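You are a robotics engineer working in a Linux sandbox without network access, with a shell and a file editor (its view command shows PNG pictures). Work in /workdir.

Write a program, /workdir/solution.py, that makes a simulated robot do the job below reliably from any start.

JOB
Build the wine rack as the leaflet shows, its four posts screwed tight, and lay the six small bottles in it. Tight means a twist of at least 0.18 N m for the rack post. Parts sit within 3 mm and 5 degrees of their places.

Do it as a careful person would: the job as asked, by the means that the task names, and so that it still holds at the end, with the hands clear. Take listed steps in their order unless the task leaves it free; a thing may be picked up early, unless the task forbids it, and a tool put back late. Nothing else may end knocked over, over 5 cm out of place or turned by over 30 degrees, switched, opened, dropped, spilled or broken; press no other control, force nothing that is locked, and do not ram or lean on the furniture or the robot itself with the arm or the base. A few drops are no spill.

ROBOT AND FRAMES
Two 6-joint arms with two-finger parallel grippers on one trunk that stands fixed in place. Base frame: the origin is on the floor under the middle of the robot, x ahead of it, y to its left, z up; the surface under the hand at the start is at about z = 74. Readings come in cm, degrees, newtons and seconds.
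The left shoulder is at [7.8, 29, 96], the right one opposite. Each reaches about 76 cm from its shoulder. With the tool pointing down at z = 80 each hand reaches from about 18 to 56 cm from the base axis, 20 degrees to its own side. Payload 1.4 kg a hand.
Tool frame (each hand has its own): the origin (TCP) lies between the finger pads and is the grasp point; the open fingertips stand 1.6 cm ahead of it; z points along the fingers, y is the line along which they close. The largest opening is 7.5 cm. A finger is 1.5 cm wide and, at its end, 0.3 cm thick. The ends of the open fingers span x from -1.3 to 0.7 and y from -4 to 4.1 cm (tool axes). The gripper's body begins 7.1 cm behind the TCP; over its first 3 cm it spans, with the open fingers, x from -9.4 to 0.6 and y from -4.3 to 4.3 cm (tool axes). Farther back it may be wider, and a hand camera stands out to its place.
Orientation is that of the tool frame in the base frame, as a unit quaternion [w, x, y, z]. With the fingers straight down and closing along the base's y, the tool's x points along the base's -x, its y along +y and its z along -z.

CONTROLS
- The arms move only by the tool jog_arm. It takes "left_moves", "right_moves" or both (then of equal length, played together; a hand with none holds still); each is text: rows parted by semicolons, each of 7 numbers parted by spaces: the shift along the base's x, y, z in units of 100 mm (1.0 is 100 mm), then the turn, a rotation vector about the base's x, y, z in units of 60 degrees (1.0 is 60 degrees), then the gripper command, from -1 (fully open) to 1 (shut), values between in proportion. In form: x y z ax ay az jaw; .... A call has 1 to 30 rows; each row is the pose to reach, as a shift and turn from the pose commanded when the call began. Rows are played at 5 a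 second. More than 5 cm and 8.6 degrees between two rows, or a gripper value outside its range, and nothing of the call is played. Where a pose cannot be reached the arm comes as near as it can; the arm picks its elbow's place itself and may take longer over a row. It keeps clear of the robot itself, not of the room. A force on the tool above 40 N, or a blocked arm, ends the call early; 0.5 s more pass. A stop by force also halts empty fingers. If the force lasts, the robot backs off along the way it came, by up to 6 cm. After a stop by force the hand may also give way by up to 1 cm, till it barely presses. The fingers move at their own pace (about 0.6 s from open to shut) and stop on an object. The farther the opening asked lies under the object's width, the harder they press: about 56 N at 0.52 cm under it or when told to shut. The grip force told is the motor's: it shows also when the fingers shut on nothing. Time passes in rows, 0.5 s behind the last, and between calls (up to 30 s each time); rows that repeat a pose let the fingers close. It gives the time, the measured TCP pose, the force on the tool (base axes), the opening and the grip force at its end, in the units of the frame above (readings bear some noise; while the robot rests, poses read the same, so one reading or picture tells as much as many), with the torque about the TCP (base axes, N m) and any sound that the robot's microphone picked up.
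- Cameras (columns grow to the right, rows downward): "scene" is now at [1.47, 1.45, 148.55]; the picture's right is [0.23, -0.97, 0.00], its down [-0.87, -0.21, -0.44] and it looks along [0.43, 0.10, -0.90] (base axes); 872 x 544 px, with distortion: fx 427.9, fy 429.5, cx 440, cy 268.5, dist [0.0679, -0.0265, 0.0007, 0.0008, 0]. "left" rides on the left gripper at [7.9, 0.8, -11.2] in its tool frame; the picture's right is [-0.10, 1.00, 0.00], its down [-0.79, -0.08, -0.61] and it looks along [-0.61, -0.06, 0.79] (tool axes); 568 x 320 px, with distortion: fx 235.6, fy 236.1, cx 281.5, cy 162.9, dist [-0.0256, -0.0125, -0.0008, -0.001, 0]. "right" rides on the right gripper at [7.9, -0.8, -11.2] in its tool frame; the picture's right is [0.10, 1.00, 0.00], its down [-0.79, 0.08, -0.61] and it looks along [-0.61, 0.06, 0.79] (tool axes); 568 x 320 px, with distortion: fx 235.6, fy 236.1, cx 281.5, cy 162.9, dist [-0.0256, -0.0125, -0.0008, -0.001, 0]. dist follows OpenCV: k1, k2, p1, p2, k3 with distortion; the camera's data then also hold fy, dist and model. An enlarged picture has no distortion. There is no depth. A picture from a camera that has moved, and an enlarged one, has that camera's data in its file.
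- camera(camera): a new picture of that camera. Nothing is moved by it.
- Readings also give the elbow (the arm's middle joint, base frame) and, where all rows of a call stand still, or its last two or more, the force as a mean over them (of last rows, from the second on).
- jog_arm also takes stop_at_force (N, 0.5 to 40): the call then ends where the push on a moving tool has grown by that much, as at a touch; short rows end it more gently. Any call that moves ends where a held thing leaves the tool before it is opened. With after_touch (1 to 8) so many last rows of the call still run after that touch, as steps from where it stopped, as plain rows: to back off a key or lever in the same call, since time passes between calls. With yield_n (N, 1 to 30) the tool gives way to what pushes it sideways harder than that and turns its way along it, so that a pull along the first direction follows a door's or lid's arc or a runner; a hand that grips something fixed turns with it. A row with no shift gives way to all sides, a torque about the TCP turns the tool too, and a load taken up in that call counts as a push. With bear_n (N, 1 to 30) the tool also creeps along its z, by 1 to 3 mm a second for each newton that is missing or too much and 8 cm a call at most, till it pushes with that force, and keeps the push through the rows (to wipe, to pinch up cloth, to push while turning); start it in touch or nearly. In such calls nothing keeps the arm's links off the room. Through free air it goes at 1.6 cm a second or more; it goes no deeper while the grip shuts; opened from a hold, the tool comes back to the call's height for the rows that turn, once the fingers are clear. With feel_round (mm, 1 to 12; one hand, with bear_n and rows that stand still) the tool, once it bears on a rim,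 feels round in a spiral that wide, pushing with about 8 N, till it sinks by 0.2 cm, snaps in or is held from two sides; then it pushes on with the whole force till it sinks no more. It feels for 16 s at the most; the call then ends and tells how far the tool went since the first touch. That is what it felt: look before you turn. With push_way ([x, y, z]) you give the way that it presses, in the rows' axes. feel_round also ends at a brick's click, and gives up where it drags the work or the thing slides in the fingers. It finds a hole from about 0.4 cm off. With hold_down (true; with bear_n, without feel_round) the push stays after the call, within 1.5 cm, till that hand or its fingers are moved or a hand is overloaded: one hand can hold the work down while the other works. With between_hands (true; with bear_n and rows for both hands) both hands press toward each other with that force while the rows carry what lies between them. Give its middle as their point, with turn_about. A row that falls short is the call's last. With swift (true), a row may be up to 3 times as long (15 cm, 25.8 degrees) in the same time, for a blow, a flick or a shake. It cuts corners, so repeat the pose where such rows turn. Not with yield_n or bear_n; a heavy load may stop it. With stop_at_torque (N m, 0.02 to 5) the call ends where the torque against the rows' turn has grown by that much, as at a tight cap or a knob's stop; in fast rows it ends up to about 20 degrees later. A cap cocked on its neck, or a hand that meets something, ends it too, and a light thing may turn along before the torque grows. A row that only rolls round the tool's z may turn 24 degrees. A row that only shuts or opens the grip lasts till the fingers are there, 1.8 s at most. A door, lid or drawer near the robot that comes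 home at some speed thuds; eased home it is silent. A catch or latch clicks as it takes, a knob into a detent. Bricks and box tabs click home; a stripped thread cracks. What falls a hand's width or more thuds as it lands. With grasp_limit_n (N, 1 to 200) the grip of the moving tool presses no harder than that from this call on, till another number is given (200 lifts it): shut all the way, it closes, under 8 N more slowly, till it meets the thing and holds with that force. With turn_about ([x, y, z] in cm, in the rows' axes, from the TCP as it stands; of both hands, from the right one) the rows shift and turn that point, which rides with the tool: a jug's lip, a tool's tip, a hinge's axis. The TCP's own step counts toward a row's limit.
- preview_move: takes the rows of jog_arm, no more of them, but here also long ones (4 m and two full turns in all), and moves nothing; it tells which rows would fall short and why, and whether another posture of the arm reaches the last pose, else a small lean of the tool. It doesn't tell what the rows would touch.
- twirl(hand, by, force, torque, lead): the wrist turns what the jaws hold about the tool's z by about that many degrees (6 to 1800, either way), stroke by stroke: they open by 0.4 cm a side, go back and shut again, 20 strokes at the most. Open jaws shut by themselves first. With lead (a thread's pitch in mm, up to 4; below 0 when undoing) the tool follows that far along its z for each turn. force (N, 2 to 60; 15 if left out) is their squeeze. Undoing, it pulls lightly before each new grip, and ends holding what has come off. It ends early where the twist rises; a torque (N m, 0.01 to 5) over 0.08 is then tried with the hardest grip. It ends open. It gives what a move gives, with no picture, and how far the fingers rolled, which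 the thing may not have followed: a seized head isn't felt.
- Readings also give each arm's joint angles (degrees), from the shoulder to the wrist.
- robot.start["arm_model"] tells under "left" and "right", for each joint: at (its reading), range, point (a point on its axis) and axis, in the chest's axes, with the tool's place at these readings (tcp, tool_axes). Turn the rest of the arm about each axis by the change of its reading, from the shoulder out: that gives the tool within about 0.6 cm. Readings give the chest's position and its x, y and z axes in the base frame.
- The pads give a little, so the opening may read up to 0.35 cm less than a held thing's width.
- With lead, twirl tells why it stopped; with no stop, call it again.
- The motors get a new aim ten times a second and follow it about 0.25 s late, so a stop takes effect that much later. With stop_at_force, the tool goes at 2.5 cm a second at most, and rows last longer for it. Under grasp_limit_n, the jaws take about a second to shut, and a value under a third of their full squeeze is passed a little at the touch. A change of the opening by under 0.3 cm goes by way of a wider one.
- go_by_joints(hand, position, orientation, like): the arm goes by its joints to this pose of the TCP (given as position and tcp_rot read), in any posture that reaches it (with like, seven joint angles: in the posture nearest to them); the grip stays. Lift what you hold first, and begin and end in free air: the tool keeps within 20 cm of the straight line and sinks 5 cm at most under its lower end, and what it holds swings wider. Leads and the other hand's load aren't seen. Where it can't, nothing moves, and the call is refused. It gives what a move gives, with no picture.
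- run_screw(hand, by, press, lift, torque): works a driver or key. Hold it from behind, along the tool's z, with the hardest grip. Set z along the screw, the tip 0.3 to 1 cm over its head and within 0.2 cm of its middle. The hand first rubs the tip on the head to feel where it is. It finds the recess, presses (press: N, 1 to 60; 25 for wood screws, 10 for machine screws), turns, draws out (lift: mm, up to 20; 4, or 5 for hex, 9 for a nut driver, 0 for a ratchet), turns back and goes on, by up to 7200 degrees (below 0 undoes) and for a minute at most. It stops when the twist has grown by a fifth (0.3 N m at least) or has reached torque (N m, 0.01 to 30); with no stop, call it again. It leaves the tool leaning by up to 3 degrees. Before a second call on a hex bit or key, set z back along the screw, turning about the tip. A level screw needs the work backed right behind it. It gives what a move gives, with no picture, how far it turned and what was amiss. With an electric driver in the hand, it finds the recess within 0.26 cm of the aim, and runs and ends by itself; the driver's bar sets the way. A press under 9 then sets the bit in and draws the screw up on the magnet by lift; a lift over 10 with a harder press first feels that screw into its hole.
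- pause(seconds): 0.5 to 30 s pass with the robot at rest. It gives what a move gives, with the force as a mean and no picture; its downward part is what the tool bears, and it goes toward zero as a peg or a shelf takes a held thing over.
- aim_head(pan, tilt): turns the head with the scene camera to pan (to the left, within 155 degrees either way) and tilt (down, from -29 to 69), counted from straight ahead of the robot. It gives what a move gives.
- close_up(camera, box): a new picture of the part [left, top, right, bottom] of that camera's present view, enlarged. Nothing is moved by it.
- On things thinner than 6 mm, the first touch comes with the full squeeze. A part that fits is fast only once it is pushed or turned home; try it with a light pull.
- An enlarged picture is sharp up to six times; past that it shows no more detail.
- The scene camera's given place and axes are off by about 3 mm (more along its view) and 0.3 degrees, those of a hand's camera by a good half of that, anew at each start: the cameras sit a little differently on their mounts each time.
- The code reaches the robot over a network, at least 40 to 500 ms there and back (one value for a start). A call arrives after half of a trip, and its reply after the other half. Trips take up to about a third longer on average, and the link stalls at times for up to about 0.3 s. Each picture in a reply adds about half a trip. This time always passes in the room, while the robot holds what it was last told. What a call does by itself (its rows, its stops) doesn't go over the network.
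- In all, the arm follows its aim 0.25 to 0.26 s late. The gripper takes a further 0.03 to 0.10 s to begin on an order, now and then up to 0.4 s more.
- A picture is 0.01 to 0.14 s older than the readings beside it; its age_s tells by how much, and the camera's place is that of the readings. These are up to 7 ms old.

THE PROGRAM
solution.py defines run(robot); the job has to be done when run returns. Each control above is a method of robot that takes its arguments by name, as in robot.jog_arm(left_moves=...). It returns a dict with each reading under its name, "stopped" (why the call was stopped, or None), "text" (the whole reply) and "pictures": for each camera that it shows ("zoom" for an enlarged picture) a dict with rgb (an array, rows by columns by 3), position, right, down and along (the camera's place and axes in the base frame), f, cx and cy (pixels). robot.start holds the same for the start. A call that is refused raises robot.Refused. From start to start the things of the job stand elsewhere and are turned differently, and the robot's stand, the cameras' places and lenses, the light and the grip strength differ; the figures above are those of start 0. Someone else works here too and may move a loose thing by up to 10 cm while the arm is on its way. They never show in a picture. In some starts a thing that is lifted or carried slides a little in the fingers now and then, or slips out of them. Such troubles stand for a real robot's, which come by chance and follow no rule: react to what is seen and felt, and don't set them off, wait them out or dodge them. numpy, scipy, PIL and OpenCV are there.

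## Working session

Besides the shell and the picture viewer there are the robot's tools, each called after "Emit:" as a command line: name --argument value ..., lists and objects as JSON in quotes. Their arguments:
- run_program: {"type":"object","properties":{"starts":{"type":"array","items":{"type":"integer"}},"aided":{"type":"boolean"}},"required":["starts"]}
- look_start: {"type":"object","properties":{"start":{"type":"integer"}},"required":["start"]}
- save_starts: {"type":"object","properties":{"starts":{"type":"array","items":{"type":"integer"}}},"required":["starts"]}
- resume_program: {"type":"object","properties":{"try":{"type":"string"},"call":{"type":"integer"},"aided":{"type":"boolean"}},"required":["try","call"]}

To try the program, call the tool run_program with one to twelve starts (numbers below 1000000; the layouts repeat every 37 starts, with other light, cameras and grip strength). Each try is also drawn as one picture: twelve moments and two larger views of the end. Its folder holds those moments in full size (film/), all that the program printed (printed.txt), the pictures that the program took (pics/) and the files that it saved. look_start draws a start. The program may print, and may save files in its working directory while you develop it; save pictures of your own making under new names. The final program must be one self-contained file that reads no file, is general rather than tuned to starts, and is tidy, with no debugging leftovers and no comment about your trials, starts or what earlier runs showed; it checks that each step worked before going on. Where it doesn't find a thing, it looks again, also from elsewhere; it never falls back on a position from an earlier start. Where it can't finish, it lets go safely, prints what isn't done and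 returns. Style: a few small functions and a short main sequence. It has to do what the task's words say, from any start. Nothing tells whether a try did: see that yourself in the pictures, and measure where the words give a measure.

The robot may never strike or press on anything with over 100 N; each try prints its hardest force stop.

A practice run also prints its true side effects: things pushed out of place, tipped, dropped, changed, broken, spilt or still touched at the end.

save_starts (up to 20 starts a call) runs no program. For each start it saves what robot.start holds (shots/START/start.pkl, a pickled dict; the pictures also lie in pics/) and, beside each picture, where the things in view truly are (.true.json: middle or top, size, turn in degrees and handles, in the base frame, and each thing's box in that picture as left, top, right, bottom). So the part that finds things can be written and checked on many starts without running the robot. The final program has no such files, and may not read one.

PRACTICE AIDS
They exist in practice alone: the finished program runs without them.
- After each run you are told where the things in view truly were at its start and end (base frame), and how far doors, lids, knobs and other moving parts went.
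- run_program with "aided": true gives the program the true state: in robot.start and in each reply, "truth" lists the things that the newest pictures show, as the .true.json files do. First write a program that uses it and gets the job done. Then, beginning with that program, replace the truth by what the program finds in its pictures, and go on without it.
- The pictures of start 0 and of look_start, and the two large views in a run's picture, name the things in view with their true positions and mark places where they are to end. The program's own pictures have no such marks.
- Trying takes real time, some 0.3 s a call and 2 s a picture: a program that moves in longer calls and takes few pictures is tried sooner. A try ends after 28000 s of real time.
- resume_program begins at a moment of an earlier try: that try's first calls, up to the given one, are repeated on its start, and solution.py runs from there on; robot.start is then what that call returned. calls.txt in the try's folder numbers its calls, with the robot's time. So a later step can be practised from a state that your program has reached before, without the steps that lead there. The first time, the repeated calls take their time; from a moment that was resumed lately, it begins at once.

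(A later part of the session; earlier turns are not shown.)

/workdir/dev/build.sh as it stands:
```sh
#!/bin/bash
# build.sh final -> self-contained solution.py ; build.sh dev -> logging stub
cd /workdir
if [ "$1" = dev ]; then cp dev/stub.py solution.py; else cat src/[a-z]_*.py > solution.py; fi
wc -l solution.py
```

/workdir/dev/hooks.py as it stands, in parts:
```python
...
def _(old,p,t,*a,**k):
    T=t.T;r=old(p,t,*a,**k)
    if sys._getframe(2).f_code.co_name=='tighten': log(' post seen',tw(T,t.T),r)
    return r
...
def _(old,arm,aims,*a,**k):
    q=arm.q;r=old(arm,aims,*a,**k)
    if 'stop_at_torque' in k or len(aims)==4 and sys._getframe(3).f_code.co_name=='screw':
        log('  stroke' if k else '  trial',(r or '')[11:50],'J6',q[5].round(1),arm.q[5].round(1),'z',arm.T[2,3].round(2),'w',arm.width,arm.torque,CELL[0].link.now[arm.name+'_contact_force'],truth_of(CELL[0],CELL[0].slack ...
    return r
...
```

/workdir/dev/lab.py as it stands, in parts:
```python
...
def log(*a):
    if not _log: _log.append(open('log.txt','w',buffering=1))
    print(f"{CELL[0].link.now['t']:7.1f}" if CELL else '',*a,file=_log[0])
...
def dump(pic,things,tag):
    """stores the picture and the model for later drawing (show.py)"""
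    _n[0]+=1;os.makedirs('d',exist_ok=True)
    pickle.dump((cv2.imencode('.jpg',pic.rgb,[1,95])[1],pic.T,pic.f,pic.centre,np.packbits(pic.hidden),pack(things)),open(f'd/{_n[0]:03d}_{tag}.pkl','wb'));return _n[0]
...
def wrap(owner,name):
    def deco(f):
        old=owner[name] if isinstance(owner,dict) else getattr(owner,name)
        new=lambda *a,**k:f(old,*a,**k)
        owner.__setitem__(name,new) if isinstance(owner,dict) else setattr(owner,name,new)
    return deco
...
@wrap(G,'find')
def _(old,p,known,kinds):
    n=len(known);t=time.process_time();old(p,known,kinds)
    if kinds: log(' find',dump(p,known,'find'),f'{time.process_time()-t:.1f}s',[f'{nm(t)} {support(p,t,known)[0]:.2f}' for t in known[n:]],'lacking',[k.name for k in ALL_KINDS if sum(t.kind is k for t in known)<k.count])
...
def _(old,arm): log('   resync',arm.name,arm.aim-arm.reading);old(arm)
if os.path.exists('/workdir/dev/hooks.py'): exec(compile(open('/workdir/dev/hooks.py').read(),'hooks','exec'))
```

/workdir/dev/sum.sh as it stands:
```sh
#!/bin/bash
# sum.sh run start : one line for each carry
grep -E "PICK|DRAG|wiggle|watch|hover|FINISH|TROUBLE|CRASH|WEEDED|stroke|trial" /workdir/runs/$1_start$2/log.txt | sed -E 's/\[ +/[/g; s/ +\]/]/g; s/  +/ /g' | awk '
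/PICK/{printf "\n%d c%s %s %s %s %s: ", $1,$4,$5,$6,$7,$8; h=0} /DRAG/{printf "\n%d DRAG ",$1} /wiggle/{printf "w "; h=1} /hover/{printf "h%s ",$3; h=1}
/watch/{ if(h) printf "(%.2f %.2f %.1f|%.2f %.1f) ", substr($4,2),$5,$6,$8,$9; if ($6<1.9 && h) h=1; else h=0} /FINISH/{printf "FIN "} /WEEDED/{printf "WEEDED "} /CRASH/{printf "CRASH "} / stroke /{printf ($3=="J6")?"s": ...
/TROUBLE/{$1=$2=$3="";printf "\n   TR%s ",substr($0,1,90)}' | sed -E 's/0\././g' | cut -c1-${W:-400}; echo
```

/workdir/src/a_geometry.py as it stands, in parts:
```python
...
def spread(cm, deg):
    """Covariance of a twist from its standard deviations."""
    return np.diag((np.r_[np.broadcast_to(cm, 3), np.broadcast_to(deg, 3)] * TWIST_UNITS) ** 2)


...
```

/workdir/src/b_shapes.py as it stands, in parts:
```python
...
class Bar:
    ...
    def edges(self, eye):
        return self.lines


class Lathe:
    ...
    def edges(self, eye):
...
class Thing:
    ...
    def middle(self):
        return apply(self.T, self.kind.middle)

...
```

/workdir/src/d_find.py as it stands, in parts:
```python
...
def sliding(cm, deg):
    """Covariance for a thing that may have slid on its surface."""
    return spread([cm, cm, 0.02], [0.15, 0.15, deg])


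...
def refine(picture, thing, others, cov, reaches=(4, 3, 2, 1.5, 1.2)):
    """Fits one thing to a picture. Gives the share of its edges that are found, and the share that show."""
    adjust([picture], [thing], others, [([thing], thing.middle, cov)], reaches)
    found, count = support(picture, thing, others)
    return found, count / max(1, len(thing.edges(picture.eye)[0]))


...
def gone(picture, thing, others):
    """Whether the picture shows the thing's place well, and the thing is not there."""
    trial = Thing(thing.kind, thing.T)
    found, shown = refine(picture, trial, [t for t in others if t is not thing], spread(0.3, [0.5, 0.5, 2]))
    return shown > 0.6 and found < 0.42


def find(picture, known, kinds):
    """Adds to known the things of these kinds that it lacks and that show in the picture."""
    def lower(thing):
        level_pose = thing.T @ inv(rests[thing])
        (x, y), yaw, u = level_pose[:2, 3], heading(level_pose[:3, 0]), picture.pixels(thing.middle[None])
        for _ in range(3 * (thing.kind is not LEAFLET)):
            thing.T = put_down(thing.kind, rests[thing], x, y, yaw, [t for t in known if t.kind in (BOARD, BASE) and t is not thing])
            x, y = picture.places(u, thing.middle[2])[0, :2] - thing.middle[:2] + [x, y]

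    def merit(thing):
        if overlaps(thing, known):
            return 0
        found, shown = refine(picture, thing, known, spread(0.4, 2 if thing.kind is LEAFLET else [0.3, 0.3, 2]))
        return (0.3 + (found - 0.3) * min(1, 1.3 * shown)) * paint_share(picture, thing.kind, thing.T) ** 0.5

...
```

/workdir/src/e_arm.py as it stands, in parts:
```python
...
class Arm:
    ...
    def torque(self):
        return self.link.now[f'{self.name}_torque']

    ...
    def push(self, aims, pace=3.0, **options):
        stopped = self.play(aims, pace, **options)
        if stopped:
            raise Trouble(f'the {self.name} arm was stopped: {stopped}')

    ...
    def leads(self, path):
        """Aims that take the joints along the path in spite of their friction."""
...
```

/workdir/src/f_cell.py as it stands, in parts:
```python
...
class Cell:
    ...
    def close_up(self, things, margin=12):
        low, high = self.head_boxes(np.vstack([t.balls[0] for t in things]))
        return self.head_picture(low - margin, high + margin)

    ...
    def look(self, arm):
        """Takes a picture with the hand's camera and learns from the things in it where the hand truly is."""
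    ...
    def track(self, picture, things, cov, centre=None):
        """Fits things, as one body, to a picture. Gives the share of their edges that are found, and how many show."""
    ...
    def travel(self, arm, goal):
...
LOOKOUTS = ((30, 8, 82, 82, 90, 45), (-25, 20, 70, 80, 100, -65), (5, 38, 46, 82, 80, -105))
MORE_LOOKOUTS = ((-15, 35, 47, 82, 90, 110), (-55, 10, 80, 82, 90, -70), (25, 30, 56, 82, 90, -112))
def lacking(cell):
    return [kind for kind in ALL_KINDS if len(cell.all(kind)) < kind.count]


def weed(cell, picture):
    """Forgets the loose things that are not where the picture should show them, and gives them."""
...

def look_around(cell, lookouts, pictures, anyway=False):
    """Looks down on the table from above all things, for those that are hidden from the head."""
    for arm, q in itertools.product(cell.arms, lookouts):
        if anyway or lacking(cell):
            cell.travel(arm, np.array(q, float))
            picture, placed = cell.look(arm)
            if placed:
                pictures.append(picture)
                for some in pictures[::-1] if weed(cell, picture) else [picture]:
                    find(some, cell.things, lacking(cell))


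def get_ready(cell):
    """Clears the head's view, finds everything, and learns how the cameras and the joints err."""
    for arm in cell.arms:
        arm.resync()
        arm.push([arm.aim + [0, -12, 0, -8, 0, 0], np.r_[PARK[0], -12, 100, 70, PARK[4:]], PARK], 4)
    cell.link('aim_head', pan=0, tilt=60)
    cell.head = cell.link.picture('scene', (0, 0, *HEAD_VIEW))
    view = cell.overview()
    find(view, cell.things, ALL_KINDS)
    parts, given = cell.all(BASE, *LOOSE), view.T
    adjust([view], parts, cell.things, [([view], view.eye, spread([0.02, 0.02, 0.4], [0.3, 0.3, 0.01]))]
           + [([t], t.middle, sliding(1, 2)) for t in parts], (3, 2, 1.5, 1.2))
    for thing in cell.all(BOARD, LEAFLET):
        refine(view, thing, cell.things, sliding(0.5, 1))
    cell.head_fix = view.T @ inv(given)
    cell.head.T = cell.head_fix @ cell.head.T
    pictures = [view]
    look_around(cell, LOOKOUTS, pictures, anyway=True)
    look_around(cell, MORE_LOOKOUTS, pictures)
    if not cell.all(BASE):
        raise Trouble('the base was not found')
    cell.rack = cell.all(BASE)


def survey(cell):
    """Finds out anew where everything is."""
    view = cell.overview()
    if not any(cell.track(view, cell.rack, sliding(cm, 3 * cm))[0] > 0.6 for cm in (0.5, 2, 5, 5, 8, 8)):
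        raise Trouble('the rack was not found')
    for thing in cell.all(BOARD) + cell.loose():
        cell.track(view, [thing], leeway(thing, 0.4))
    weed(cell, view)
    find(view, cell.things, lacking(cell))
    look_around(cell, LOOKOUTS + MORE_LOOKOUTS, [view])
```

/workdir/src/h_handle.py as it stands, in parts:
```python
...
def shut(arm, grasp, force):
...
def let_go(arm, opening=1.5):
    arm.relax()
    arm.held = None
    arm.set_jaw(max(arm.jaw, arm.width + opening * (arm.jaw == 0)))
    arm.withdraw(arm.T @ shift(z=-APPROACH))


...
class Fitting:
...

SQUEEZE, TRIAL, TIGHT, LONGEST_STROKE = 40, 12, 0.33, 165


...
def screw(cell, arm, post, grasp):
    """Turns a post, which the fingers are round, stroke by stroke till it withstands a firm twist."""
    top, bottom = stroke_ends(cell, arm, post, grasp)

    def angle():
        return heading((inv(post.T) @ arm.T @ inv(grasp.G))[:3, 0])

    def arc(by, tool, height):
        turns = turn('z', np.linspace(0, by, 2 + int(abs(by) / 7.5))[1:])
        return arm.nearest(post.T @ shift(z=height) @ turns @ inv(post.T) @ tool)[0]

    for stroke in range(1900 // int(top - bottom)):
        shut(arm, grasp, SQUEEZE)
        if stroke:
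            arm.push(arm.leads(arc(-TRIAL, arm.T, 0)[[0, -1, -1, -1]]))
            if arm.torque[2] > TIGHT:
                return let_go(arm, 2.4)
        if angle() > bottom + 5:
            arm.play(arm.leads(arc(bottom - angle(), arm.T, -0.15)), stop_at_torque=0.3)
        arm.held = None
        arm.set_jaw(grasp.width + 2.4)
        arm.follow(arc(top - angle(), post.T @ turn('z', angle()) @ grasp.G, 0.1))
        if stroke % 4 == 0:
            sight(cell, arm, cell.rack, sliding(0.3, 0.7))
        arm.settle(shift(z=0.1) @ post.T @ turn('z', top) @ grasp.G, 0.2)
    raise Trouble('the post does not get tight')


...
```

```bash
cd /workdir; python - <<'E'
import re
def sub(f,a,b):
    s=open(f).read(); assert s.count(a)==1,(f,a,s.count(a)); open(f,'w').write(s.replace(a,b))
sub('src/d_find.py','''    trial = Thing(thing.kind, thing.T)
    found, shown''','''    if picture.f < 5 * norm(thing.middle - picture.eye):
        return False
    trial = Thing(thing.kind, thing.T)
    found, shown''')
sub('src/d_find.py','''def find(picture, known, kinds):
    """Adds to known the things of these kinds that it lacks and that show in the picture."""''','''def find(picture, known, kinds, strict=0.84):
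    """Adds to known the things of these kinds that it lacks and that show in the picture.

    The wood's grain can look like a small thing that lies on it, so such a thing has to show the share strict of its edges."""''')
sub('src/d_find.py','''        return (0.3 + (found - 0.3)''','''        if found < strict and thing.kind in (TIE, POST) and thing.middle[2] < TABLE + 4:
            return 0
        return (0.3 + (found - 0.3)''')
sub('src/f_cell.py','''def look_around(cell, lookouts, pictures, anyway=False):
    """Looks down on the table from above all things, for those that are hidden from the head."""
    for arm, q in itertools.product(cell.arms, lookouts):
        if anyway or lacking(cell):
            cell.travel(arm, np.array(q, float))
            picture, placed = cell.look(arm)
            if placed:
                pictures.append(picture)
                for some in pictures[::-1] if weed(cell, picture) else [picture]:
                    find(some, cell.things, lacking(cell))
''','''def look_around(cell, view, anyway=()):
    """Looks down on the table from above all things, for those that the head's view lacks; last, makes do with fainter finds."""
    pictures = [view]
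    for lookouts, arm, k in itertools.product((LOOKOUTS, MORE_LOOKOUTS), cell.arms, range(3)):
        if lookouts is anyway or lacking(cell):
            cell.travel(arm, np.array(lookouts[k], float))
            picture, placed = cell.look(arm)
            if placed:
                pictures.append(picture)
                for some in pictures[::-1] if weed(cell, picture) else [picture]:
                    find(some, cell.things, lacking(cell))
    for strict, picture in itertools.product((0.75, 0.6), pictures):
        if lacking(cell):
            sure = list(cell.things)
            find(picture, cell.things, lacking(cell), strict)
            cell.things = [t for t in cell.things if t in sure or not any(gone(other, t, cell.things) for other in pictures)]
''')
sub('src/f_cell.py','''    pictures = [view]
    look_around(cell, LOOKOUTS, pictures, anyway=True)
    look_around(cell, MORE_LOOKOUTS, pictures)
''','''    look_around(cell, view, anyway=LOOKOUTS)
''')
sub('src/f_cell.py','''    look_around(cell, LOOKOUTS + MORE_LOOKOUTS, [view])''','''    look_around(cell, view)''')
sub('src/h_handle.py','''SQUEEZE, TRIAL, TIGHT, LONGEST_STROKE = 40, 12, 0.33, 165
''','''SQUEEZE, FREE, TIGHT, LONGEST_STROKE = 200, 0.22, 0.42, 165
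''')
sub('src/h_handle.py','''    for stroke in range(1900 // int(top - bottom)):
        shut(arm, grasp, SQUEEZE)
        if stroke:
            arm.push(arm.leads(arc(-TRIAL, arm.T, 0)[[0, -1, -1, -1]]))
            if arm.torque[2] > TIGHT:
                return let_go(arm, 2.4)
''','''    def withstands(tool):
        for by in (5, 9, 13):
            arm.push(arm.leads(arc(-by, tool, 0)[[-1, -1, -1]]))
            if not FREE < arm.torque[2] < TIGHT:
                break
        return arm.torque[2] >= TIGHT

    for stroke in range(1900 // int(top - bottom)):
        shut(arm, grasp, SQUEEZE)
        if stroke and withstands(arm.T):
            return let_go(arm, 2.4)
''')
sub('dev/lab.py','''def _(old,p,known,kinds):
    n=len(known);t=time.process_time();old(p,known,kinds)''','''def _(old,p,known,kinds,*a):
    n=len(known);t=time.process_time();old(p,known,kinds,*a)''')
sub('dev/hooks.py',"""len(aims)==4 and sys._getframe(3).f_code.co_name=='screw'""","""len(aims)==3 and 'withstands' in callers()""")
sub('dev/hooks.py',"""    if sys._getframe(2).f_code.co_name=='tighten': log""","""    if 'tighten' in callers()[:4]: log""")
s=open('dev/hooks.py').read()
s='''def callers():
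    f=sys._getframe(1);L=[]
    while f and len(L)<7: L.append(f.f_code.co_name);f=f.f_back
    return L
'''+s+'''@wrap(G,'clear_away')
def _(old,c):
    old(c)
    p=c.close_up(c.rack,20);log('ENDVIEW',dump(p,c.things,'end'),c.track(p,c.rack,sliding(.5,1.5)),[f"{t.kind.name[:6]} %.2f %.2f"%refine(p,Thing(t.kind,t.T),[o for o in c.things if o is not t],spread(.3,[.5,.5,2])) for t in c.rack[1:]])
'''
open('dev/hooks.py','w').write(s)
E
dev/build.sh dev; python -c "
import sys;sys.path.insert(0,'dev');import lab"
```

```text
7 solution.py
```

Emit:
run_program --starts '[37,38,39,40,41,44,46,50,51,62,63,68]' --aided true

```text
start 37: the program ran to its end; ended at 985 s after 551 calls; force stops 0; side effects: none; picture: runs/022_start37/film.png
truly, at the start (base frame, cm): slate base middle [40.8, 2.2, 76.1], turned -86.0 degrees; neck rail middle [35.0, 23.5, 76.6], turned 0.0 degrees; bottle rail middle [35.0, 28.7, 76.2], turned 0.0 degrees; cross tie middle [43.5, 40.0, 75.4], turned -100.0 degrees; small merlot bottle middle [20.8, 56.7, 83.2], turned -153.0 degrees; small merlot bottle middle [35.0, 54.4, 83.2], turned -32.0 degrees; small merlot bottle middle [46.8, 55.5, 83.2], turned -107.0 degrees; neck rail middle [35.0, -18.5, 76.6], turned 0.0 degrees; bottle rail middle [35.0, -23.7, 76.2], turned 0.0 degrees; cross tie middle [46.8, -32.0, 75.4], turned 6.0 degrees; small merlot bottle middle [23.7, -7.8, 83.2], turned 61.0 degrees; small merlot bottle middle [32.6, -29.3, 84.0], turned -4.0 degrees; small merlot bottle middle [66.5, -42.1, 76.5], turned -96.0 degrees; rack post middle [50.1, 44.6, 79.8], turned -158.0 degrees; rack post middle [26.2, 15.7, 79.0], turned -132.0 degrees; rack post middle [54.9, -23.6, 79.0],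 turned -76.0 degrees
truly, at the end (base frame, cm): slate base middle [40.8, 2.2, 76.1], turned -86.0 degrees; neck rail middle [35.0, 23.5, 76.6], turned 0.0 degrees; bottle rail middle [46.2, 2.6, 77.0], turned -86.0 degrees; cross tie middle [43.5, 40.0, 75.4], turned -100.0 degrees; small merlot bottle middle [20.8, 56.7, 83.2], turned -153.0 degrees; small merlot bottle middle [35.0, 54.4, 83.2], turned -32.0 degrees; small merlot bottle middle [46.8, 55.5, 83.2], turned -107.0 degrees; neck rail middle [35.4, 1.9, 77.4], turned 94.0 degrees; bottle rail middle [35.0, -23.7, 76.2], turned 0.0 degrees; cross tie middle [46.8, -32.0, 75.4], turned 6.0 degrees; small merlot bottle middle [23.7, -7.8, 83.2], turned 61.0 degrees; small merlot bottle middle [32.6, -29.3, 84.0], turned -4.0 degrees; small merlot bottle middle [66.5, -42.1, 76.5], turned -96.0 degrees; rack post middle [34.3, 15.3, 82.2], turned 140.0 degrees; rack post middle [47.3, -10.9, 82.2], turned -138.0 degrees; rack post middle [47.6, -5.1, 78.3], turned 83.0 degrees
trouble: the fingers did not close on it
trouble: no way to move a post
trouble: no way to move a post
trouble: no way to move a post
trouble: no way to move a post
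trouble: no way to move a post
trouble: no way to move a post
trouble: no way to move a post
trouble: no way to move a post
trouble: no way to move a post
trouble: no way to move a post
trouble: no way to move a post
not done: the posts, the lower bottles, the upper rails, the cross ties, the upper bottles
1503 s real 93 s cpu

start 38: the program ran to its end; ended at 1171 s after 564 calls; force stops 0; side effects: none; picture: runs/022_start38/film.png
truly, at the start (base frame, cm): slate base middle [34.0, 2.5, 76.1], turned -91.0 degrees; neck rail middle [35.2, 24.0, 76.6], turned -2.0 degrees; bottle rail middle [35.4, 29.2, 76.2], turned -2.0 degrees; cross tie middle [21.1, 50.7, 75.2], turned -85.0 degrees; small merlot bottle middle [28.7, 41.4, 84.0], turned -22.0 degrees; small merlot bottle middle [36.9, 60.9, 76.3], turned -179.0 degrees; small merlot bottle middle [44.9, 44.2, 84.0], turned 1.0 degrees; neck rail middle [35.0, -18.5, 76.6], turned 0.0 degrees; bottle rail middle [31.5, -47.0, 75.4], turned 176.0 degrees; cross tie middle [38.4, -24.3, 75.4], turned 180.0 degrees; small merlot bottle middle [22.9, -25.2, 84.0], turned 164.0 degrees; small merlot bottle middle [64.5, -21.7, 76.4], turned 88.0 degrees; small merlot bottle middle [49.5, -36.0, 84.0], turned -59.0 degrees; rack post middle [22.0, 35.3, 79.8], turned 86.0 degrees; rack post middle [18.4, 12.2, 79.0], turned 10.0 degrees; rack post middle [46.7, -8.8, 79.0], turned 79.0 degrees
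truly, at the end (base frame, cm): slate base middle [34.0, 2.5, 76.1], turned -91.0 degrees; neck rail middle [35.2, 24.0, 76.6], turned -2.0 degrees; bottle rail middle [39.5, 2.4, 77.0], turned -91.0 degrees; cross tie middle [21.1, 50.7, 75.2], turned -85.0 degrees; small merlot bottle middle [28.7, 41.4, 84.0], turned -22.0 degrees; small merlot bottle middle [36.9, 60.9, 76.3], turned -179.0 degrees; small merlot bottle middle [44.9, 44.2, 84.0], turned 1.0 degrees; neck rail middle [28.4, 2.7, 77.4], turned 89.0 degrees; bottle rail middle [31.5, -47.0, 75.4], turned 176.0 degrees; cross tie middle [38.4, -24.3, 75.4], turned -180.0 degrees; small merlot bottle middle [22.9, -25.2, 84.0], turned 164.0 degrees; small merlot bottle middle [64.5, -21.7, 76.4], turned 88.0 degrees; small merlot bottle middle [49.5, -36.0, 84.0], turned -59.0 degrees; rack post middle [39.7, 15.9, 82.2], turned -128.0 degrees; rack post middle [18.4, 12.2, 79.0], turned 10.0 degrees; rack post middle [39.2, -11.1, 82.2], turned 129.0 degrees
trouble: the post is not where it was
trouble: the post is not where it was
trouble: the post is not where it was
trouble: the post is not where it was
trouble: the post is not where it was
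trouble: the post is not where it was
trouble: the post is not where it was
trouble: the post is not where it was
trouble: the post is not where it was
trouble: the post is not where it was
trouble: the post is not where it was
not done: the posts, the lower bottles, the upper rails, the cross ties, the upper bottles
1507 s real 88 s cpu

start 39: the program ran to its end; ended at 2309 s after 1202 calls; force stops 0; side effects: none; picture: runs/022_start39/film.png
truly, at the start (base frame, cm): slate base middle [45.0, -9.9, 76.1], turned 167.0 degrees; neck rail middle [45.0, 13.5, 76.6], turned 0.0 degrees; bottle rail middle [45.0, 18.7, 76.2], turned 0.0 degrees; cross tie middle [44.0, 5.1, 74.6], turned -168.0 degrees; small merlot bottle middle [31.7, 49.1, 76.4], turned 5.0 degrees; small merlot bottle middle [58.5, 41.4, 83.2], turned -17.0 degrees; small merlot bottle middle [46.2, 42.3, 83.2], turned 56.0 degrees; neck rail middle [42.2, -54.3, 75.9], turned 179.0 degrees; bottle rail middle [45.0, -33.7, 76.2], turned 0.0 degrees; cross tie middle [60.9, -43.5, 75.4], turned -16.0 degrees; small merlot bottle middle [30.5, -46.0, 84.0], turned 25.0 degrees; small merlot bottle middle [45.5, -48.3, 84.0], turned -88.0 degrees; small merlot bottle middle [61.1, -65.4, 76.3], turned 178.0 degrees; rack post middle [51.5, 34.9, 79.8], turned 45.0 degrees; rack post middle [46.8, 27.3, 79.8], turned 46.0 degrees; rack post middle [38.3, -29.7, 79.8], turned 73.0 degrees
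truly, at the end (base frame, cm): slate base middle [35.6, -6.7, 76.1], turned 97.0 degrees; neck rail middle [30.2, -7.5, 77.4], turned -83.0 degrees; bottle rail middle [41.0, -6.0, 77.0], turned -83.0 degrees; cross tie middle [34.0, 6.7, 86.4], turned -173.0 degrees; small merlot bottle middle [36.9, -14.1, 88.1], turned 92.0 degrees; small merlot bottle middle [35.2, 0.7, 79.5], turned 98.0 degrees; small merlot bottle middle [36.0, -6.7, 79.5], turned -82.0 degrees; neck rail middle [30.2, -7.3, 86.0], turned -83.0 degrees; bottle rail middle [41.0, -6.0, 85.6], turned 97.0 degrees; cross tie middle [37.2, -20.1, 86.4], turned 7.0 degrees; small merlot bottle middle [37.1, -14.1, 79.5], turned 99.0 degrees; small merlot bottle middle [36.2, -6.6, 88.1], turned 97.0 degrees; small merlot bottle middle [35.2, 0.9, 88.1], turned -83.0 degrees; rack post middle [39.4, 7.3, 82.2], turned 32.0 degrees; rack post middle [28.5, 6.0, 82.2], turned -12.0 degrees; rack post middle [31.8, -20.8, 82.2], turned 53.0 degrees
trouble: the right arm was stopped: stopped in row 22 (right hand): the held thing left the tool; the commanded pose is now the measured one
trouble: the left arm was stopped: stopped in row 6 (left hand): the held thing left the tool; the commanded pose is now the measured one
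trouble: the left arm was stopped: stopped in row 14 (left hand): the held thing left the tool; the commanded pose is now the measured one
trouble: the bottle rail does not sit in its place
trouble: the bottle does not lie well
trouble: no room to put the bottle down
trouble: no room to put the bottle down
trouble: no room to put the bottle down
done
3580 s real 244 s cpu

start 40: the program ran to its end; ended at 1346 s after 717 calls; force stops 0; side effects: none; picture: runs/022_start40/film.png
truly, at the start (base frame, cm): slate base middle [38.0, -12.1, 76.1], turned -88.0 degrees; neck rail middle [35.9, 8.4, 76.6], turned 0.0 degrees; bottle rail middle [35.9, 13.6, 76.2], turned 0.0 degrees; cross tie middle [44.4, 19.3, 75.4], turned 0.0 degrees; small merlot bottle middle [20.1, 23.9, 84.0], turned -104.0 degrees; small merlot bottle middle [40.4, 30.8, 84.0], turned -112.0 degrees; small merlot bottle middle [26.3, 40.7, 83.2], turned -94.0 degrees; neck rail middle [42.4, -63.6, 75.9], turned 165.0 degrees; bottle rail middle [35.0, -38.7, 76.2], turned 0.0 degrees; cross tie middle [43.5, -44.5, 75.4], turned 0.0 degrees; small merlot bottle middle [19.4, -51.5, 84.0], turned -91.0 degrees; small merlot bottle middle [27.8, -14.0, 76.4], turned 175.0 degrees; small merlot bottle middle [66.0, -50.5, 76.7], turned 135.0 degrees; rack post middle [27.2, 26.4, 79.8], turned -147.0 degrees; rack post middle [37.4, 40.8, 79.0], turned 90.0 degrees; rack post middle [26.2, -54.6, 79.8], turned -122.0 degrees
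truly, at the end (base frame, cm): slate base middle [38.0, -12.1, 76.1], turned -88.0 degrees; neck rail middle [32.6, -12.4, 77.5], turned -88.0 degrees; bottle rail middle [35.9, 13.6, 76.2], turned 0.0 degrees; cross tie middle [44.4, 19.3, 75.4], turned 0.0 degrees; small merlot bottle middle [20.1, 23.9, 84.0], turned -104.0 degrees; small merlot bottle middle [40.4, 30.8, 84.0], turned -112.0 degrees; small merlot bottle middle [26.3, 40.7, 83.2], turned -94.0 degrees; neck rail middle [42.4, -63.6, 75.9], turned 165.0 degrees; bottle rail middle [43.4, -11.9, 77.0], turned 92.0 degrees; cross tie middle [43.5, -44.5, 75.4], turned 0.0 degrees; small merlot bottle middle [19.4, -51.5, 84.0], turned -91.0 degrees; small merlot bottle middle [27.8, -14.0, 76.4], turned 175.0 degrees; small merlot bottle middle [66.0, -50.5, 76.7], turned 135.0 degrees; rack post middle [43.0, 1.6, 82.2], turned -114.0 degrees; rack post middle [32.0, 1.2, 82.2], turned -14.0 degrees; rack post middle [44.1, -25.3, 82.2], turned 71.0 degrees
trouble: the bottle rail is not where it was
trouble: something has been moved
trouble: the post is not where it was
trouble: the post does not go on
trouble: no way to move a post
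trouble: no way to move a post
trouble: no way to move a post
trouble: no way to move a post
trouble: no way to move a post
trouble: no way to move a post
trouble: no way to move a post
trouble: no way to move a post
trouble: no way to move a post
trouble: no way to move a post
trouble: no way to move a post
not done: the posts, the lower bottles, the upper rails, the cross ties, the upper bottles
1873 s real 164 s cpu

start 41: the program ran to its end; ended at 1827 s after 977 calls; force stops 0; side effects: none; picture: runs/022_start41/film.png
truly, at the start (base frame, cm): slate base middle [43.7, -3.5, 76.1], turned 44.0 degrees; neck rail middle [42.8, 17.9, 76.6], turned -2.0 degrees; bottle rail middle [42.9, 23.1, 76.2], turned -2.0 degrees; cross tie middle [53.9, 31.6, 75.4], turned 177.0 degrees; small merlot bottle middle [31.1, 48.3, 83.2], turned -153.0 degrees; small merlot bottle middle [34.8, 38.0, 84.0], turned 39.0 degrees; small merlot bottle middle [45.5, 45.2, 83.2], turned 132.0 degrees; neck rail middle [45.0, -23.5, 76.6], turned 0.0 degrees; bottle rail middle [45.0, -28.7, 76.2], turned 0.0 degrees; cross tie middle [47.2, -38.9, 75.4], turned 83.0 degrees; small merlot bottle middle [35.4, -46.6, 84.0], turned -156.0 degrees; small merlot bottle middle [43.4, -51.9, 83.2], turned 2.0 degrees; small merlot bottle middle [61.1, -40.8, 84.0], turned 19.0 degrees; rack post middle [35.5, 27.8, 79.8], turned -171.0 degrees; rack post middle [56.8, 46.0, 79.0], turned -149.0 degrees; rack post middle [60.5, -50.9, 79.0], turned 110.0 degrees
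truly, at the end (base frame, cm): slate base middle [38.5, -3.1, 76.1], turned 81.0 degrees; neck rail middle [33.1, -2.3, 77.4], turned -100.0 degrees; bottle rail middle [43.9, -4.0, 85.6], turned -99.0 degrees; cross tie middle [40.7, 10.2, 86.4], turned 171.0 degrees; small merlot bottle middle [37.8, -10.7, 79.5], turned 81.0 degrees; small merlot bottle middle [37.8, -10.6, 88.1], turned -100.0 degrees; small merlot bottle middle [40.2, 4.2, 88.1], turned -98.0 degrees; neck rail middle [33.0, -2.2, 86.0], turned 81.0 degrees; bottle rail middle [44.0, -4.1, 77.0], turned 81.0 degrees; cross tie middle [36.2, -16.4, 86.4], turned -9.0 degrees; small merlot bottle middle [39.0, -3.3, 79.5], turned -99.0 degrees; small merlot bottle middle [40.2, 4.1, 79.5], turned 81.0 degrees; small merlot bottle middle [38.9, -3.1, 88.1], turned -100.0 degrees; rack post middle [35.3, 11.1, 82.2], turned 150.0 degrees; rack post middle [46.2, 9.3, 82.2], turned 136.0 degrees; rack post middle [41.7, -17.4, 82.2], turned 165.0 degrees
trouble: the post does not go on
done
2754 s real 169 s cpu

start 44: the program ran to its end; ended at 1187 s after 692 calls; force stops 0; side effects: none; picture: runs/022_start44/film.png
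truly, at the start (base frame, cm): slate base middle [49.7, -2.1, 76.1], turned -96.0 degrees; neck rail middle [40.9, 19.7, 76.6], turned 2.0 degrees; bottle rail middle [40.7, 24.9, 76.2], turned 2.0 degrees; cross tie middle [49.0, 31.0, 75.4], turned 2.0 degrees; small merlot bottle middle [28.7, 37.4, 84.0], turned -95.0 degrees; small merlot bottle middle [43.5, 43.4, 84.0], turned -116.0 degrees; small merlot bottle middle [36.8, 35.6, 77.1], turned 112.0 degrees; neck rail middle [40.0, -23.5, 76.6], turned 0.0 degrees; bottle rail middle [38.3, -43.0, 76.2], turned -4.0 degrees; cross tie middle [48.5, -34.5, 75.4], turned 0.0 degrees; small merlot bottle middle [27.6, -52.4, 83.2], turned -92.0 degrees; small merlot bottle middle [26.3, -15.8, 83.2], turned -1.0 degrees; small merlot bottle middle [40.8, -50.7, 83.2], turned -166.0 degrees; rack post middle [34.1, 4.2, 79.0], turned 153.0 degrees; rack post middle [28.7, 4.5, 79.0], turned 0.0 degrees; rack post middle [33.9, -17.3, 79.0], turned 59.0 degrees
truly, at the end (base frame, cm): slate base middle [41.3, -2.6, 76.1], turned -89.0 degrees; neck rail middle [35.8, -2.7, 77.4], turned -89.0 degrees; bottle rail middle [46.8, -2.5, 77.0], turned -89.0 degrees; cross tie middle [49.0, 31.0, 75.4], turned 2.0 degrees; small merlot bottle middle [28.7, 37.4, 84.0], turned -95.0 degrees; small merlot bottle middle [43.5, 43.4, 84.0], turned -116.0 degrees; small merlot bottle middle [36.8, 35.6, 77.1], turned 112.0 degrees; neck rail middle [40.0, -23.5, 76.6], turned 0.0 degrees; bottle rail middle [38.3, -43.0, 76.2], turned -4.0 degrees; cross tie middle [48.5, -34.5, 75.4], turned 0.0 degrees; small merlot bottle middle [27.6, -52.4, 83.2], turned -92.0 degrees; small merlot bottle middle [26.3, -15.8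, 83.2], turned -1.0 degrees; small merlot bottle middle [40.8, -50.7, 83.2], turned -166.0 degrees; rack post middle [35.6, 10.8, 82.2], turned -117.0 degrees; rack post middle [36.0, -16.2, 82.2], turned 43.0 degrees; rack post middle [47.0, -16.0, 82.2], turned 40.0 degrees
trouble: the fingers did not close on it
trouble: no way to move a post
trouble: no way to move a post
trouble: no way to move a post
trouble: no way to move a post
trouble: no way to move a post
trouble: no way to move a post
trouble: no way to move a post
trouble: no way to move a post
trouble: no way to move a post
trouble: no way to move a post
not done: the posts, the lower bottles, the upper rails, the cross ties, the upper bottles
1671 s real 116 s cpu

start 46: the program ran to its end; ended at 2282 s after 1112 calls; force stops 0; side effects: none; picture: runs/022_start46/film.png
truly, at the start (base frame, cm): slate base middle [37.9, 3.1, 76.1], turned 168.0 degrees; neck rail middle [40.0, 23.5, 76.6], turned 0.0 degrees; bottle rail middle [40.0, 28.7, 76.2], turned 0.0 degrees; cross tie middle [46.0, 51.7, 75.1], turned 93.0 degrees; small merlot bottle middle [28.2, 60.0, 76.4], turned -178.0 degrees; small merlot bottle middle [38.7, 40.6, 84.0], turned -34.0 degrees; small merlot bottle middle [56.1, 36.5, 84.0], turned 51.0 degrees; neck rail middle [40.0, -18.5, 76.6], turned 0.0 degrees; bottle rail middle [40.0, -23.7, 76.2], turned 0.0 degrees; cross tie middle [60.5, -41.5, 74.6], turned -77.0 degrees; small merlot bottle middle [24.4, -37.9, 84.0], turned -27.0 degrees; small merlot bottle middle [40.9, -55.1, 76.3], turned -6.0 degrees; small merlot bottle middle [40.8, -35.1, 84.0], turned -70.0 degrees; rack post middle [45.3, 35.2, 79.8], turned 81.0 degrees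; rack post middle [39.0, 52.9, 79.0], turned -50.0 degrees; rack post middle [24.0, -14.4, 79.0], turned -124.0 degrees
truly, at the end (base frame, cm): slate base middle [37.6, 2.2, 76.1], turned 98.0 degrees; neck rail middle [32.1, 1.4, 86.0], turned -82.0 degrees; bottle rail middle [43.1, 2.9, 77.0], turned -82.0 degrees; cross tie middle [35.6, 15.5, 86.4], turned 8.0 degrees; small merlot bottle middle [37.1, 9.6, 88.1], turned -82.0 degrees; small merlot bottle middle [39.3, -5.2, 79.5], turned 98.0 degrees; small merlot bottle middle [38.1, 2.2, 79.5], turned -82.0 degrees; neck rail middle [32.1, 1.3, 77.4], turned 98.0 degrees; bottle rail middle [43.1, 2.9, 85.6], turned 98.0 degrees; cross tie middle [39.5, -11.1, 86.4], turned 8.0 degrees; small merlot bottle middle [37.1, 9.6, 79.5], turned -82.0 degrees; small merlot bottle middle [39.3, -5.2, 88.1], turned -81.0 degrees; small merlot bottle middle [38.1, 2.2, 88.1], turned -84.0 degrees; rack post middle [41.1, 16.3, 82.2], turned -12.0 degrees; rack post middle [30.2, 14.8, 82.2], turned -127.0 degrees; rack post middle [34.1, -12.0, 82.2], turned -107.0 degrees
trouble: the left arm was stopped: stopped in row 1 (left hand): the held thing left the tool; the commanded pose is now the measured one
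trouble: the bottle does not lie well
trouble: the bottle lies too far in or out
done
3614 s real 241 s cpu

start 50: the program ran to its end; ended at 1674 s after 846 calls; force stops 0; side effects: none; picture: runs/022_start50/film.png
truly, at the start (base frame, cm): slate base middle [39.4, -2.6, 76.1], turned 85.0 degrees; neck rail middle [45.0, 18.5, 76.6], turned 0.0 degrees; bottle rail middle [45.0, 23.7, 76.2], turned 0.0 degrees; cross tie middle [37.7, 40.2, 75.4], turned -74.0 degrees; small merlot bottle middle [49.0, 48.9, 83.2], turned -103.0 degrees; small merlot bottle middle [48.6, 36.7, 84.0], turned -11.0 degrees; small merlot bottle middle [56.9, 32.8, 84.0], turned -27.0 degrees; neck rail middle [45.0, -23.5, 76.6], turned 0.0 degrees; bottle rail middle [45.0, -28.7, 76.2], turned 0.0 degrees; cross tie middle [54.3, -52.0, 74.6], turned -177.0 degrees; small merlot bottle middle [35.1, -40.0, 84.0], turned -149.0 degrees; small merlot bottle middle [33.9, -51.8, 83.2], turned -71.0 degrees; small merlot bottle middle [67.3, -32.3, 83.2], turned -30.0 degrees; rack post middle [61.3, 2.4, 79.0], turned 96.0 degrees; rack post middle [61.7, 47.1, 79.0], turned 163.0 degrees; rack post middle [75.3, -31.7, 79.0], turned -83.0 degrees
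truly, at the end (base frame, cm): slate base middle [39.5, -2.6, 76.1], turned 85.0 degrees; neck rail middle [34.0, -2.2, 77.4], turned -95.0 degrees; bottle rail middle [44.9, -3.1, 85.6], turned -95.0 degrees; cross tie middle [40.7, 10.9, 86.4], turned 175.0 degrees; small merlot bottle middle [40.0, -2.7, 79.5], turned 85.0 degrees; small merlot bottle middle [40.0, -2.6, 88.1], turned -96.0 degrees; small merlot bottle middle [40.6, 4.8, 88.1], turned -96.0 degrees; neck rail middle [34.1, -2.1, 86.0], turned 85.0 degrees; bottle rail middle [45.0, -3.1, 77.0], turned 85.0 degrees; cross tie middle [38.3, -16.0, 86.4], turned 175.0 degrees; small merlot bottle middle [39.3, -10.1, 79.5], turned -93.0 degrees; small merlot bottle middle [40.5, 4.8, 79.5], turned 85.0 degrees; small merlot bottle middle [39.4, -10.1, 88.1], turned -96.0 degrees; rack post middle [43.8, -16.5, 82.2], turned 100.0 degrees; rack post middle [35.2, 11.3, 82.2], turned 61.0 degrees; rack post middle [46.1, 10.4, 82.2], turned -10.0 degrees
trouble: the cross tie is not where it was
done
2492 s real 155 s cpu

start 51: the program ran to its end; ended at 3792 s after 2380 calls; force stops 0; side effects: none; picture: runs/022_start51/film.png
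truly, at the start (base frame, cm): slate base middle [34.2, -18.5, 76.1], turned 0.0 degrees; neck rail middle [31.1, 0.3, 76.3], turned -26.0 degrees; bottle rail middle [34.9, 14.3, 76.2], turned 3.0 degrees; cross tie middle [43.5, 19.6, 75.4], turned 2.0 degrees; small merlot bottle middle [24.2, 20.2, 77.2], turned 133.0 degrees; small merlot bottle middle [31.7, 41.2, 83.2], turned -137.0 degrees; small merlot bottle middle [39.0, 44.3, 76.4], turned 0.0 degrees; neck rail middle [35.0, -33.5, 76.6], turned 0.0 degrees; bottle rail middle [35.0, -38.7, 76.2], turned 0.0 degrees; cross tie middle [38.4, -42.9, 75.4], turned 6.0 degrees; small merlot bottle middle [20.5, -52.5, 84.0], turned -114.0 degrees; small merlot bottle middle [34.1, -60.3, 83.2], turned 49.0 degrees; small merlot bottle middle [65.6, -51.5, 76.8], turned -95.0 degrees; rack post middle [48.6, 40.2, 79.0], turned -82.0 degrees; rack post middle [34.1, 17.8, 76.1], turned -110.0 degrees; rack post middle [26.3, -45.4, 79.8], turned -42.0 degrees
truly, at the end (base frame, cm): slate base middle [37.0, -12.3, 76.1], turned 77.0 degrees; neck rail middle [55.8, 25.6, 76.0], turned 91.0 degrees; bottle rail middle [34.9, 14.3, 76.2], turned 3.0 degrees; cross tie middle [43.5, 19.6, 75.4], turned 2.0 degrees; small merlot bottle middle [24.2, 20.2, 77.2], turned 133.0 degrees; small merlot bottle middle [31.7, 41.2, 83.2], turned -137.0 degrees; small merlot bottle middle [39.0, 44.3, 76.4], turned 0.0 degrees; neck rail middle [35.0, -33.5, 76.6], turned 0.0 degrees; bottle rail middle [35.0, -38.7, 76.2], turned 0.0 degrees; cross tie middle [38.4, -42.9, 75.4], turned 6.0 degrees; small merlot bottle middle [20.5, -52.5, 84.0], turned -114.0 degrees; small merlot bottle middle [34.1, -60.3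, 83.2], turned 49.0 degrees; small merlot bottle middle [65.6, -51.5, 76.8], turned -95.0 degrees; rack post middle [48.6, 40.2, 79.0], turned -82.0 degrees; rack post middle [34.1, 17.8, 76.1], turned -110.0 degrees; rack post middle [26.3, -45.4, 79.8], turned -42.0 degrees
trouble: the right arm was stopped: stopped in row 21 (right hand): the held thing left the tool; the commanded pose is now the measured one
not done: the lower rails, the posts, the lower bottles, the upper rails, the cross ties, the upper bottles
4954 s real 309 s cpu

start 62: the program ran to its end; ended at 2774 s after 1435 calls; force stops 0; side effects: none; picture: runs/022_start62/film.png
truly, at the start (base frame, cm): slate base middle [46.8, 3.3, 76.1], turned -91.0 degrees; neck rail middle [40.0, 23.5, 76.6], turned 0.0 degrees; bottle rail middle [40.0, 28.7, 76.2], turned 0.0 degrees; cross tie middle [37.0, 35.4, 75.4], turned -171.0 degrees; small merlot bottle middle [52.4, 36.6, 84.0], turned 75.0 degrees; small merlot bottle middle [28.0, 16.3, 83.2], turned 117.0 degrees; small merlot bottle middle [46.2, 44.8, 84.0], turned 63.0 degrees; neck rail middle [39.3, -17.3, 76.6], turned 0.0 degrees; bottle rail middle [39.4, -22.5, 76.2], turned 0.0 degrees; cross tie middle [47.9, -28.2, 75.4], turned 0.0 degrees; small merlot bottle middle [39.3, -47.1, 83.2], turned -65.0 degrees; small merlot bottle middle [62.6, -28.5, 83.2], turned -101.0 degrees; small merlot bottle middle [70.3, -36.4, 76.8], turned -138.0 degrees; rack post middle [42.0, 52.7, 75.3], turned -6.0 degrees; rack post middle [50.3, 52.9, 79.0], turned 80.0 degrees; rack post middle [31.7, -6.7, 79.0], turned 101.0 degrees
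truly, at the end (base frame, cm): slate base middle [41.4, 3.7, 76.1], turned -90.0 degrees; neck rail middle [35.9, 3.7, 86.0], turned -90.0 degrees; bottle rail middle [46.9, 3.6, 77.0], turned -90.0 degrees; cross tie middle [41.4, 17.1, 86.4], turned 180.0 degrees; small merlot bottle middle [41.9, 3.7, 88.1], turned -90.0 degrees; small merlot bottle middle [41.9, -3.8, 79.5], turned 88.0 degrees; small merlot bottle middle [41.8, 11.2, 79.5], turned -90.0 degrees; neck rail middle [35.9, 3.7, 77.4], turned 90.0 degrees; bottle rail middle [46.9, 3.7, 85.6], turned -90.0 degrees; cross tie middle [41.4, -9.9, 86.4], turned 0.0 degrees; small merlot bottle middle [41.8, 3.7, 79.5], turned 89.0 degrees; small merlot bottle middle [41.7, -3.8, 88.1], turned 90.0 degrees; small merlot bottle middle [42.0, 11.2, 88.1], turned 88.0 degrees; rack post middle [46.9, 17.2, 82.2], turned -174.0 degrees; rack post middle [35.9, 17.2, 82.2], turned 60.0 degrees; rack post middle [46.9, -9.8, 82.2], turned 109.0 degrees
trouble: the bottle rail does not go on
trouble: the left arm was stopped: stopped in row 7 (left hand): the held thing left the tool; the commanded pose is now the measured one
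trouble: the neck rail does not sit in its place
trouble: the bottle lies too far in or out
trouble: the bottle rail does not sit in its place
done
4192 s real 281 s cpu

start 63: the program ran to its end; ended at 2177 s after 1084 calls; force stops 0; side effects: none; picture: runs/022_start63/film.png
truly, at the start (base frame, cm): slate base middle [37.5, -2.5, 76.1], turned -90.0 degrees; neck rail middle [35.0, 18.5, 76.6], turned 0.0 degrees; bottle rail middle [35.0, 23.7, 76.2], turned 0.0 degrees; cross tie middle [43.5, 29.5, 75.4], turned 0.0 degrees; small merlot bottle middle [22.1, 41.3, 84.0], turned -64.0 degrees; small merlot bottle middle [38.9, 47.1, 83.2], turned -102.0 degrees; small merlot bottle middle [39.8, 39.5, 84.0], turned -66.0 degrees; neck rail middle [35.0, -23.5, 76.6], turned 0.0 degrees; bottle rail middle [32.4, -33.6, 76.2], turned 167.0 degrees; cross tie middle [50.5, -10.6, 74.6], turned -89.0 degrees; small merlot bottle middle [27.5, -44.0, 84.0], turned -11.0 degrees; small merlot bottle middle [37.1, -60.7, 76.3], turned -177.0 degrees; small merlot bottle middle [48.3, -53.1, 83.2], turned 27.0 degrees; rack post middle [50.2, 48.7, 75.3], turned -3.0 degrees; rack post middle [19.6, 9.5, 79.0], turned 94.0 degrees; rack post middle [58.4, -36.8, 75.3], turned -85.0 degrees
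truly, at the end (base frame, cm): slate base middle [37.5, -2.5, 76.1], turned -90.0 degrees; neck rail middle [32.0, -2.4, 77.4], turned -90.0 degrees; bottle rail middle [43.0, -2.4, 77.0], turned -90.0 degrees; cross tie middle [37.5, 11.1, 86.4], turned 0.0 degrees; small merlot bottle middle [38.1, -2.4, 88.1], turned -88.0 degrees; small merlot bottle middle [38.0, 5.1, 79.5], turned 90.0 degrees; small merlot bottle middle [37.9, -2.4, 79.5], turned 90.0 degrees; neck rail middle [32.0, -2.4, 86.0], turned 90.0 degrees; bottle rail middle [43.0, -2.3, 85.6], turned -90.0 degrees; cross tie middle [37.7, -15.9, 86.4], turned -180.0 degrees; small merlot bottle middle [38.1, 5.1, 88.1], turned -90.0 degrees; small merlot bottle middle [38.0, -9.9, 88.1], turned 90.0 degrees; small merlot bottle middle [38.1, -9.9, 79.5], turned -90.0 degrees; rack post middle [43.1, -15.9, 82.2], turned 155.0 degrees; rack post middle [31.9, 11.0, 82.2], turned 166.0 degrees; rack post middle [32.1, -16.0, 82.2], turned 100.0 degrees
trouble: the post is not where it was
trouble: something has been moved
trouble: the bottle lies too far in or out
trouble: the bottle does not sit in its place
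done
3254 s real 215 s cpu

start 68: the program ran to its end; ended at 1798 s after 889 calls; force stops 0; side effects: none; picture: runs/022_start68/film.png
truly, at the start (base frame, cm): slate base middle [42.5, 2.5, 76.1], turned -90.0 degrees; neck rail middle [40.0, 23.5, 76.6], turned 0.0 degrees; bottle rail middle [40.0, 28.7, 76.2], turned 0.0 degrees; cross tie middle [56.2, 51.9, 75.1], turned -93.0 degrees; small merlot bottle middle [37.3, 50.3, 83.2], turned -11.0 degrees; small merlot bottle middle [45.7, 36.0, 84.0], turned -104.0 degrees; small merlot bottle middle [47.7, 60.5, 76.3], turned -178.0 degrees; neck rail middle [55.7, 0.8, 75.9], turned 80.0 degrees; bottle rail middle [40.0, -23.7, 76.2], turned 0.0 degrees; cross tie middle [37.0, -29.9, 75.4], turned 179.0 degrees; small merlot bottle middle [41.5, -55.3, 76.3], turned -4.0 degrees; small merlot bottle middle [30.3, -46.3, 83.2], turned -96.0 degrees; small merlot bottle middle [43.9, -36.1, 84.0], turned 47.0 degrees; rack post middle [30.3, 15.3, 79.0], turned 63.0 degrees; rack post middle [24.7, 32.7, 79.8], turned -127.0 degrees; rack post middle [32.2, -34.4, 79.8], turned -157.0 degrees
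truly, at the end (base frame, cm): slate base middle [41.1, 2.1, 76.1], turned -96.0 degrees; neck rail middle [35.7, 2.7, 77.4], turned -96.0 degrees; bottle rail middle [46.6, 1.6, 85.6], turned -96.0 degrees; cross tie middle [42.5, 15.6, 86.4], turned 174.0 degrees; small merlot bottle middle [42.4, 9.6, 79.5], turned 84.0 degrees; small merlot bottle middle [41.6, 2.1, 79.5], turned 83.0 degrees; small merlot bottle middle [42.4, 9.6, 88.1], turned -96.0 degrees; neck rail middle [35.7, 2.7, 86.0], turned 84.0 degrees; bottle rail middle [46.6, 1.7, 77.0], turned 84.0 degrees; cross tie middle [39.8, -11.3, 86.4], turned 174.0 degrees; small merlot bottle middle [40.8, -5.3, 88.1], turned -94.0 degrees; small merlot bottle middle [40.8, -5.3, 79.5], turned 86.0 degrees; small merlot bottle middle [41.5, 2.1, 88.1], turned -96.0 degrees; rack post middle [48.0, 15.0, 82.2], turned 128.0 degrees; rack post middle [37.0, 16.1, 82.2], turned 98.0 degrees; rack post middle [34.3, -10.7, 82.2], turned -108.0 degrees
trouble: the right arm was stopped: stopped in row 1 (right hand): the held thing left the tool; the commanded pose is now the measured one
trouble: the bottle does not sit in its place
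done
2595 s real 148 s cpu
```

```bash
cd /workdir; for s in 37 44; do W=330 dev/sum.sh 022 $s | head -12; done; grep -n -m1 TROUBLE runs/022_start37/log.txt; grep -n -m1 TROUBLE runs/022_start44/log.txt
```

```text
68 c30 l bottle rail(35,28,76.2) g0: h9 (-.07 .18 1.9|.17 2.0) FIN 
124 c63 r neck rail(35,-19,76.7) g0: h9 (-.01 .05 2.1|.08 2.1) FIN 
185 c99 r post(26,-41,79.8) g0 cost: h5 (-.19 -.11 1.1|-.13 1.1) (-.21 -.11 2.8|-.07 2.8) h9 (.29 -.04 1.1|-.08 1.1) (.12 .06 2.9|.11 2.9) h13 (-.06 -.01 1.1|-.00 1.1) (-.21 -.05 2.8|-.03 2.8) h13 (.11 .08 .5|-.05 .5) ssssssssSFIN 
411 c226 l post(50,44,79.8) g0 cost: h9 (-.18 -.18 1.0|-.07 1.0) (-.10 -.00 3.2|.03 3.2) h9 (.14 .03 1.0|.02 1.0) (.09 -.08 3.2|-.06 3.2) h5 (-.01 -.14 .4|.01 .4) sssssssSFIN 
609 c326 r post(55,-24,79.0) g0 cost: h9 (.18 .00 .1|-.01 .1) s
   TR   369 the fingers did not close on it FIN WEEDED 
743 c393 r post(26,16,79.1) g0 cost: h9 (-.07 .21 .9|.11 .9) (-.01 -.17 2.8|-.13 2.8) h5 (-.47 -.09 .8|-.05 .8) (-.43 -.05 .8|-.06 .8) w (-.17 .13 1.0|.03 1.0) (.06 .23 3.5|.23 3.5) h5 (-.11 -.01 .2|-.03 .2) ssssssSFIN 
   TR   488 no way to move a post 
   TR   496 no way to move a post 
   TR   502 no way to move a post 
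   TR   508 no way to move a post 

61 DRAG 
61 c29 r post(34,4,79.1) g0 cost: 
93 DRAG 
131 DRAG 
131 c69 r post(34,-18,79.1) g0 cost: 
175 DRAG 
200 DRAG 
223 DRAG 
244 DRAG 
268 c157 l bottle rail(41,25,76.2) g1: h5 (.13 -.02 1.7|.05 1.8) (.23 -.00 1.7|-.00 1.2) w (.39 -.00 1.6|.13 1.4) w (.55 .13 .2|.14 1.4) (.10 -.21 4.6|-.29 4.5) h13 (-.00 .05 2.7|.05 2.6) h5 (.13 .24 2.7|.28 2.8) h13 (-.29 .04 2.8|.20 2.7) h5 (-.07 -.01 2.8|.18 2.5) h13 (.29 .12 1.9|-.02 2.1) FIN 
396 c256 l neck rail(41,20,76.6) g0: h9 (-.02 .06 1.6|.02 1.6) (-.02 .11 .1|-.02 .0) FIN 
467:  688.0 TROUBLE call 369 the fingers did not close on it
750: 1030.7 TROUBLE call 592 the fingers did not close on it
```

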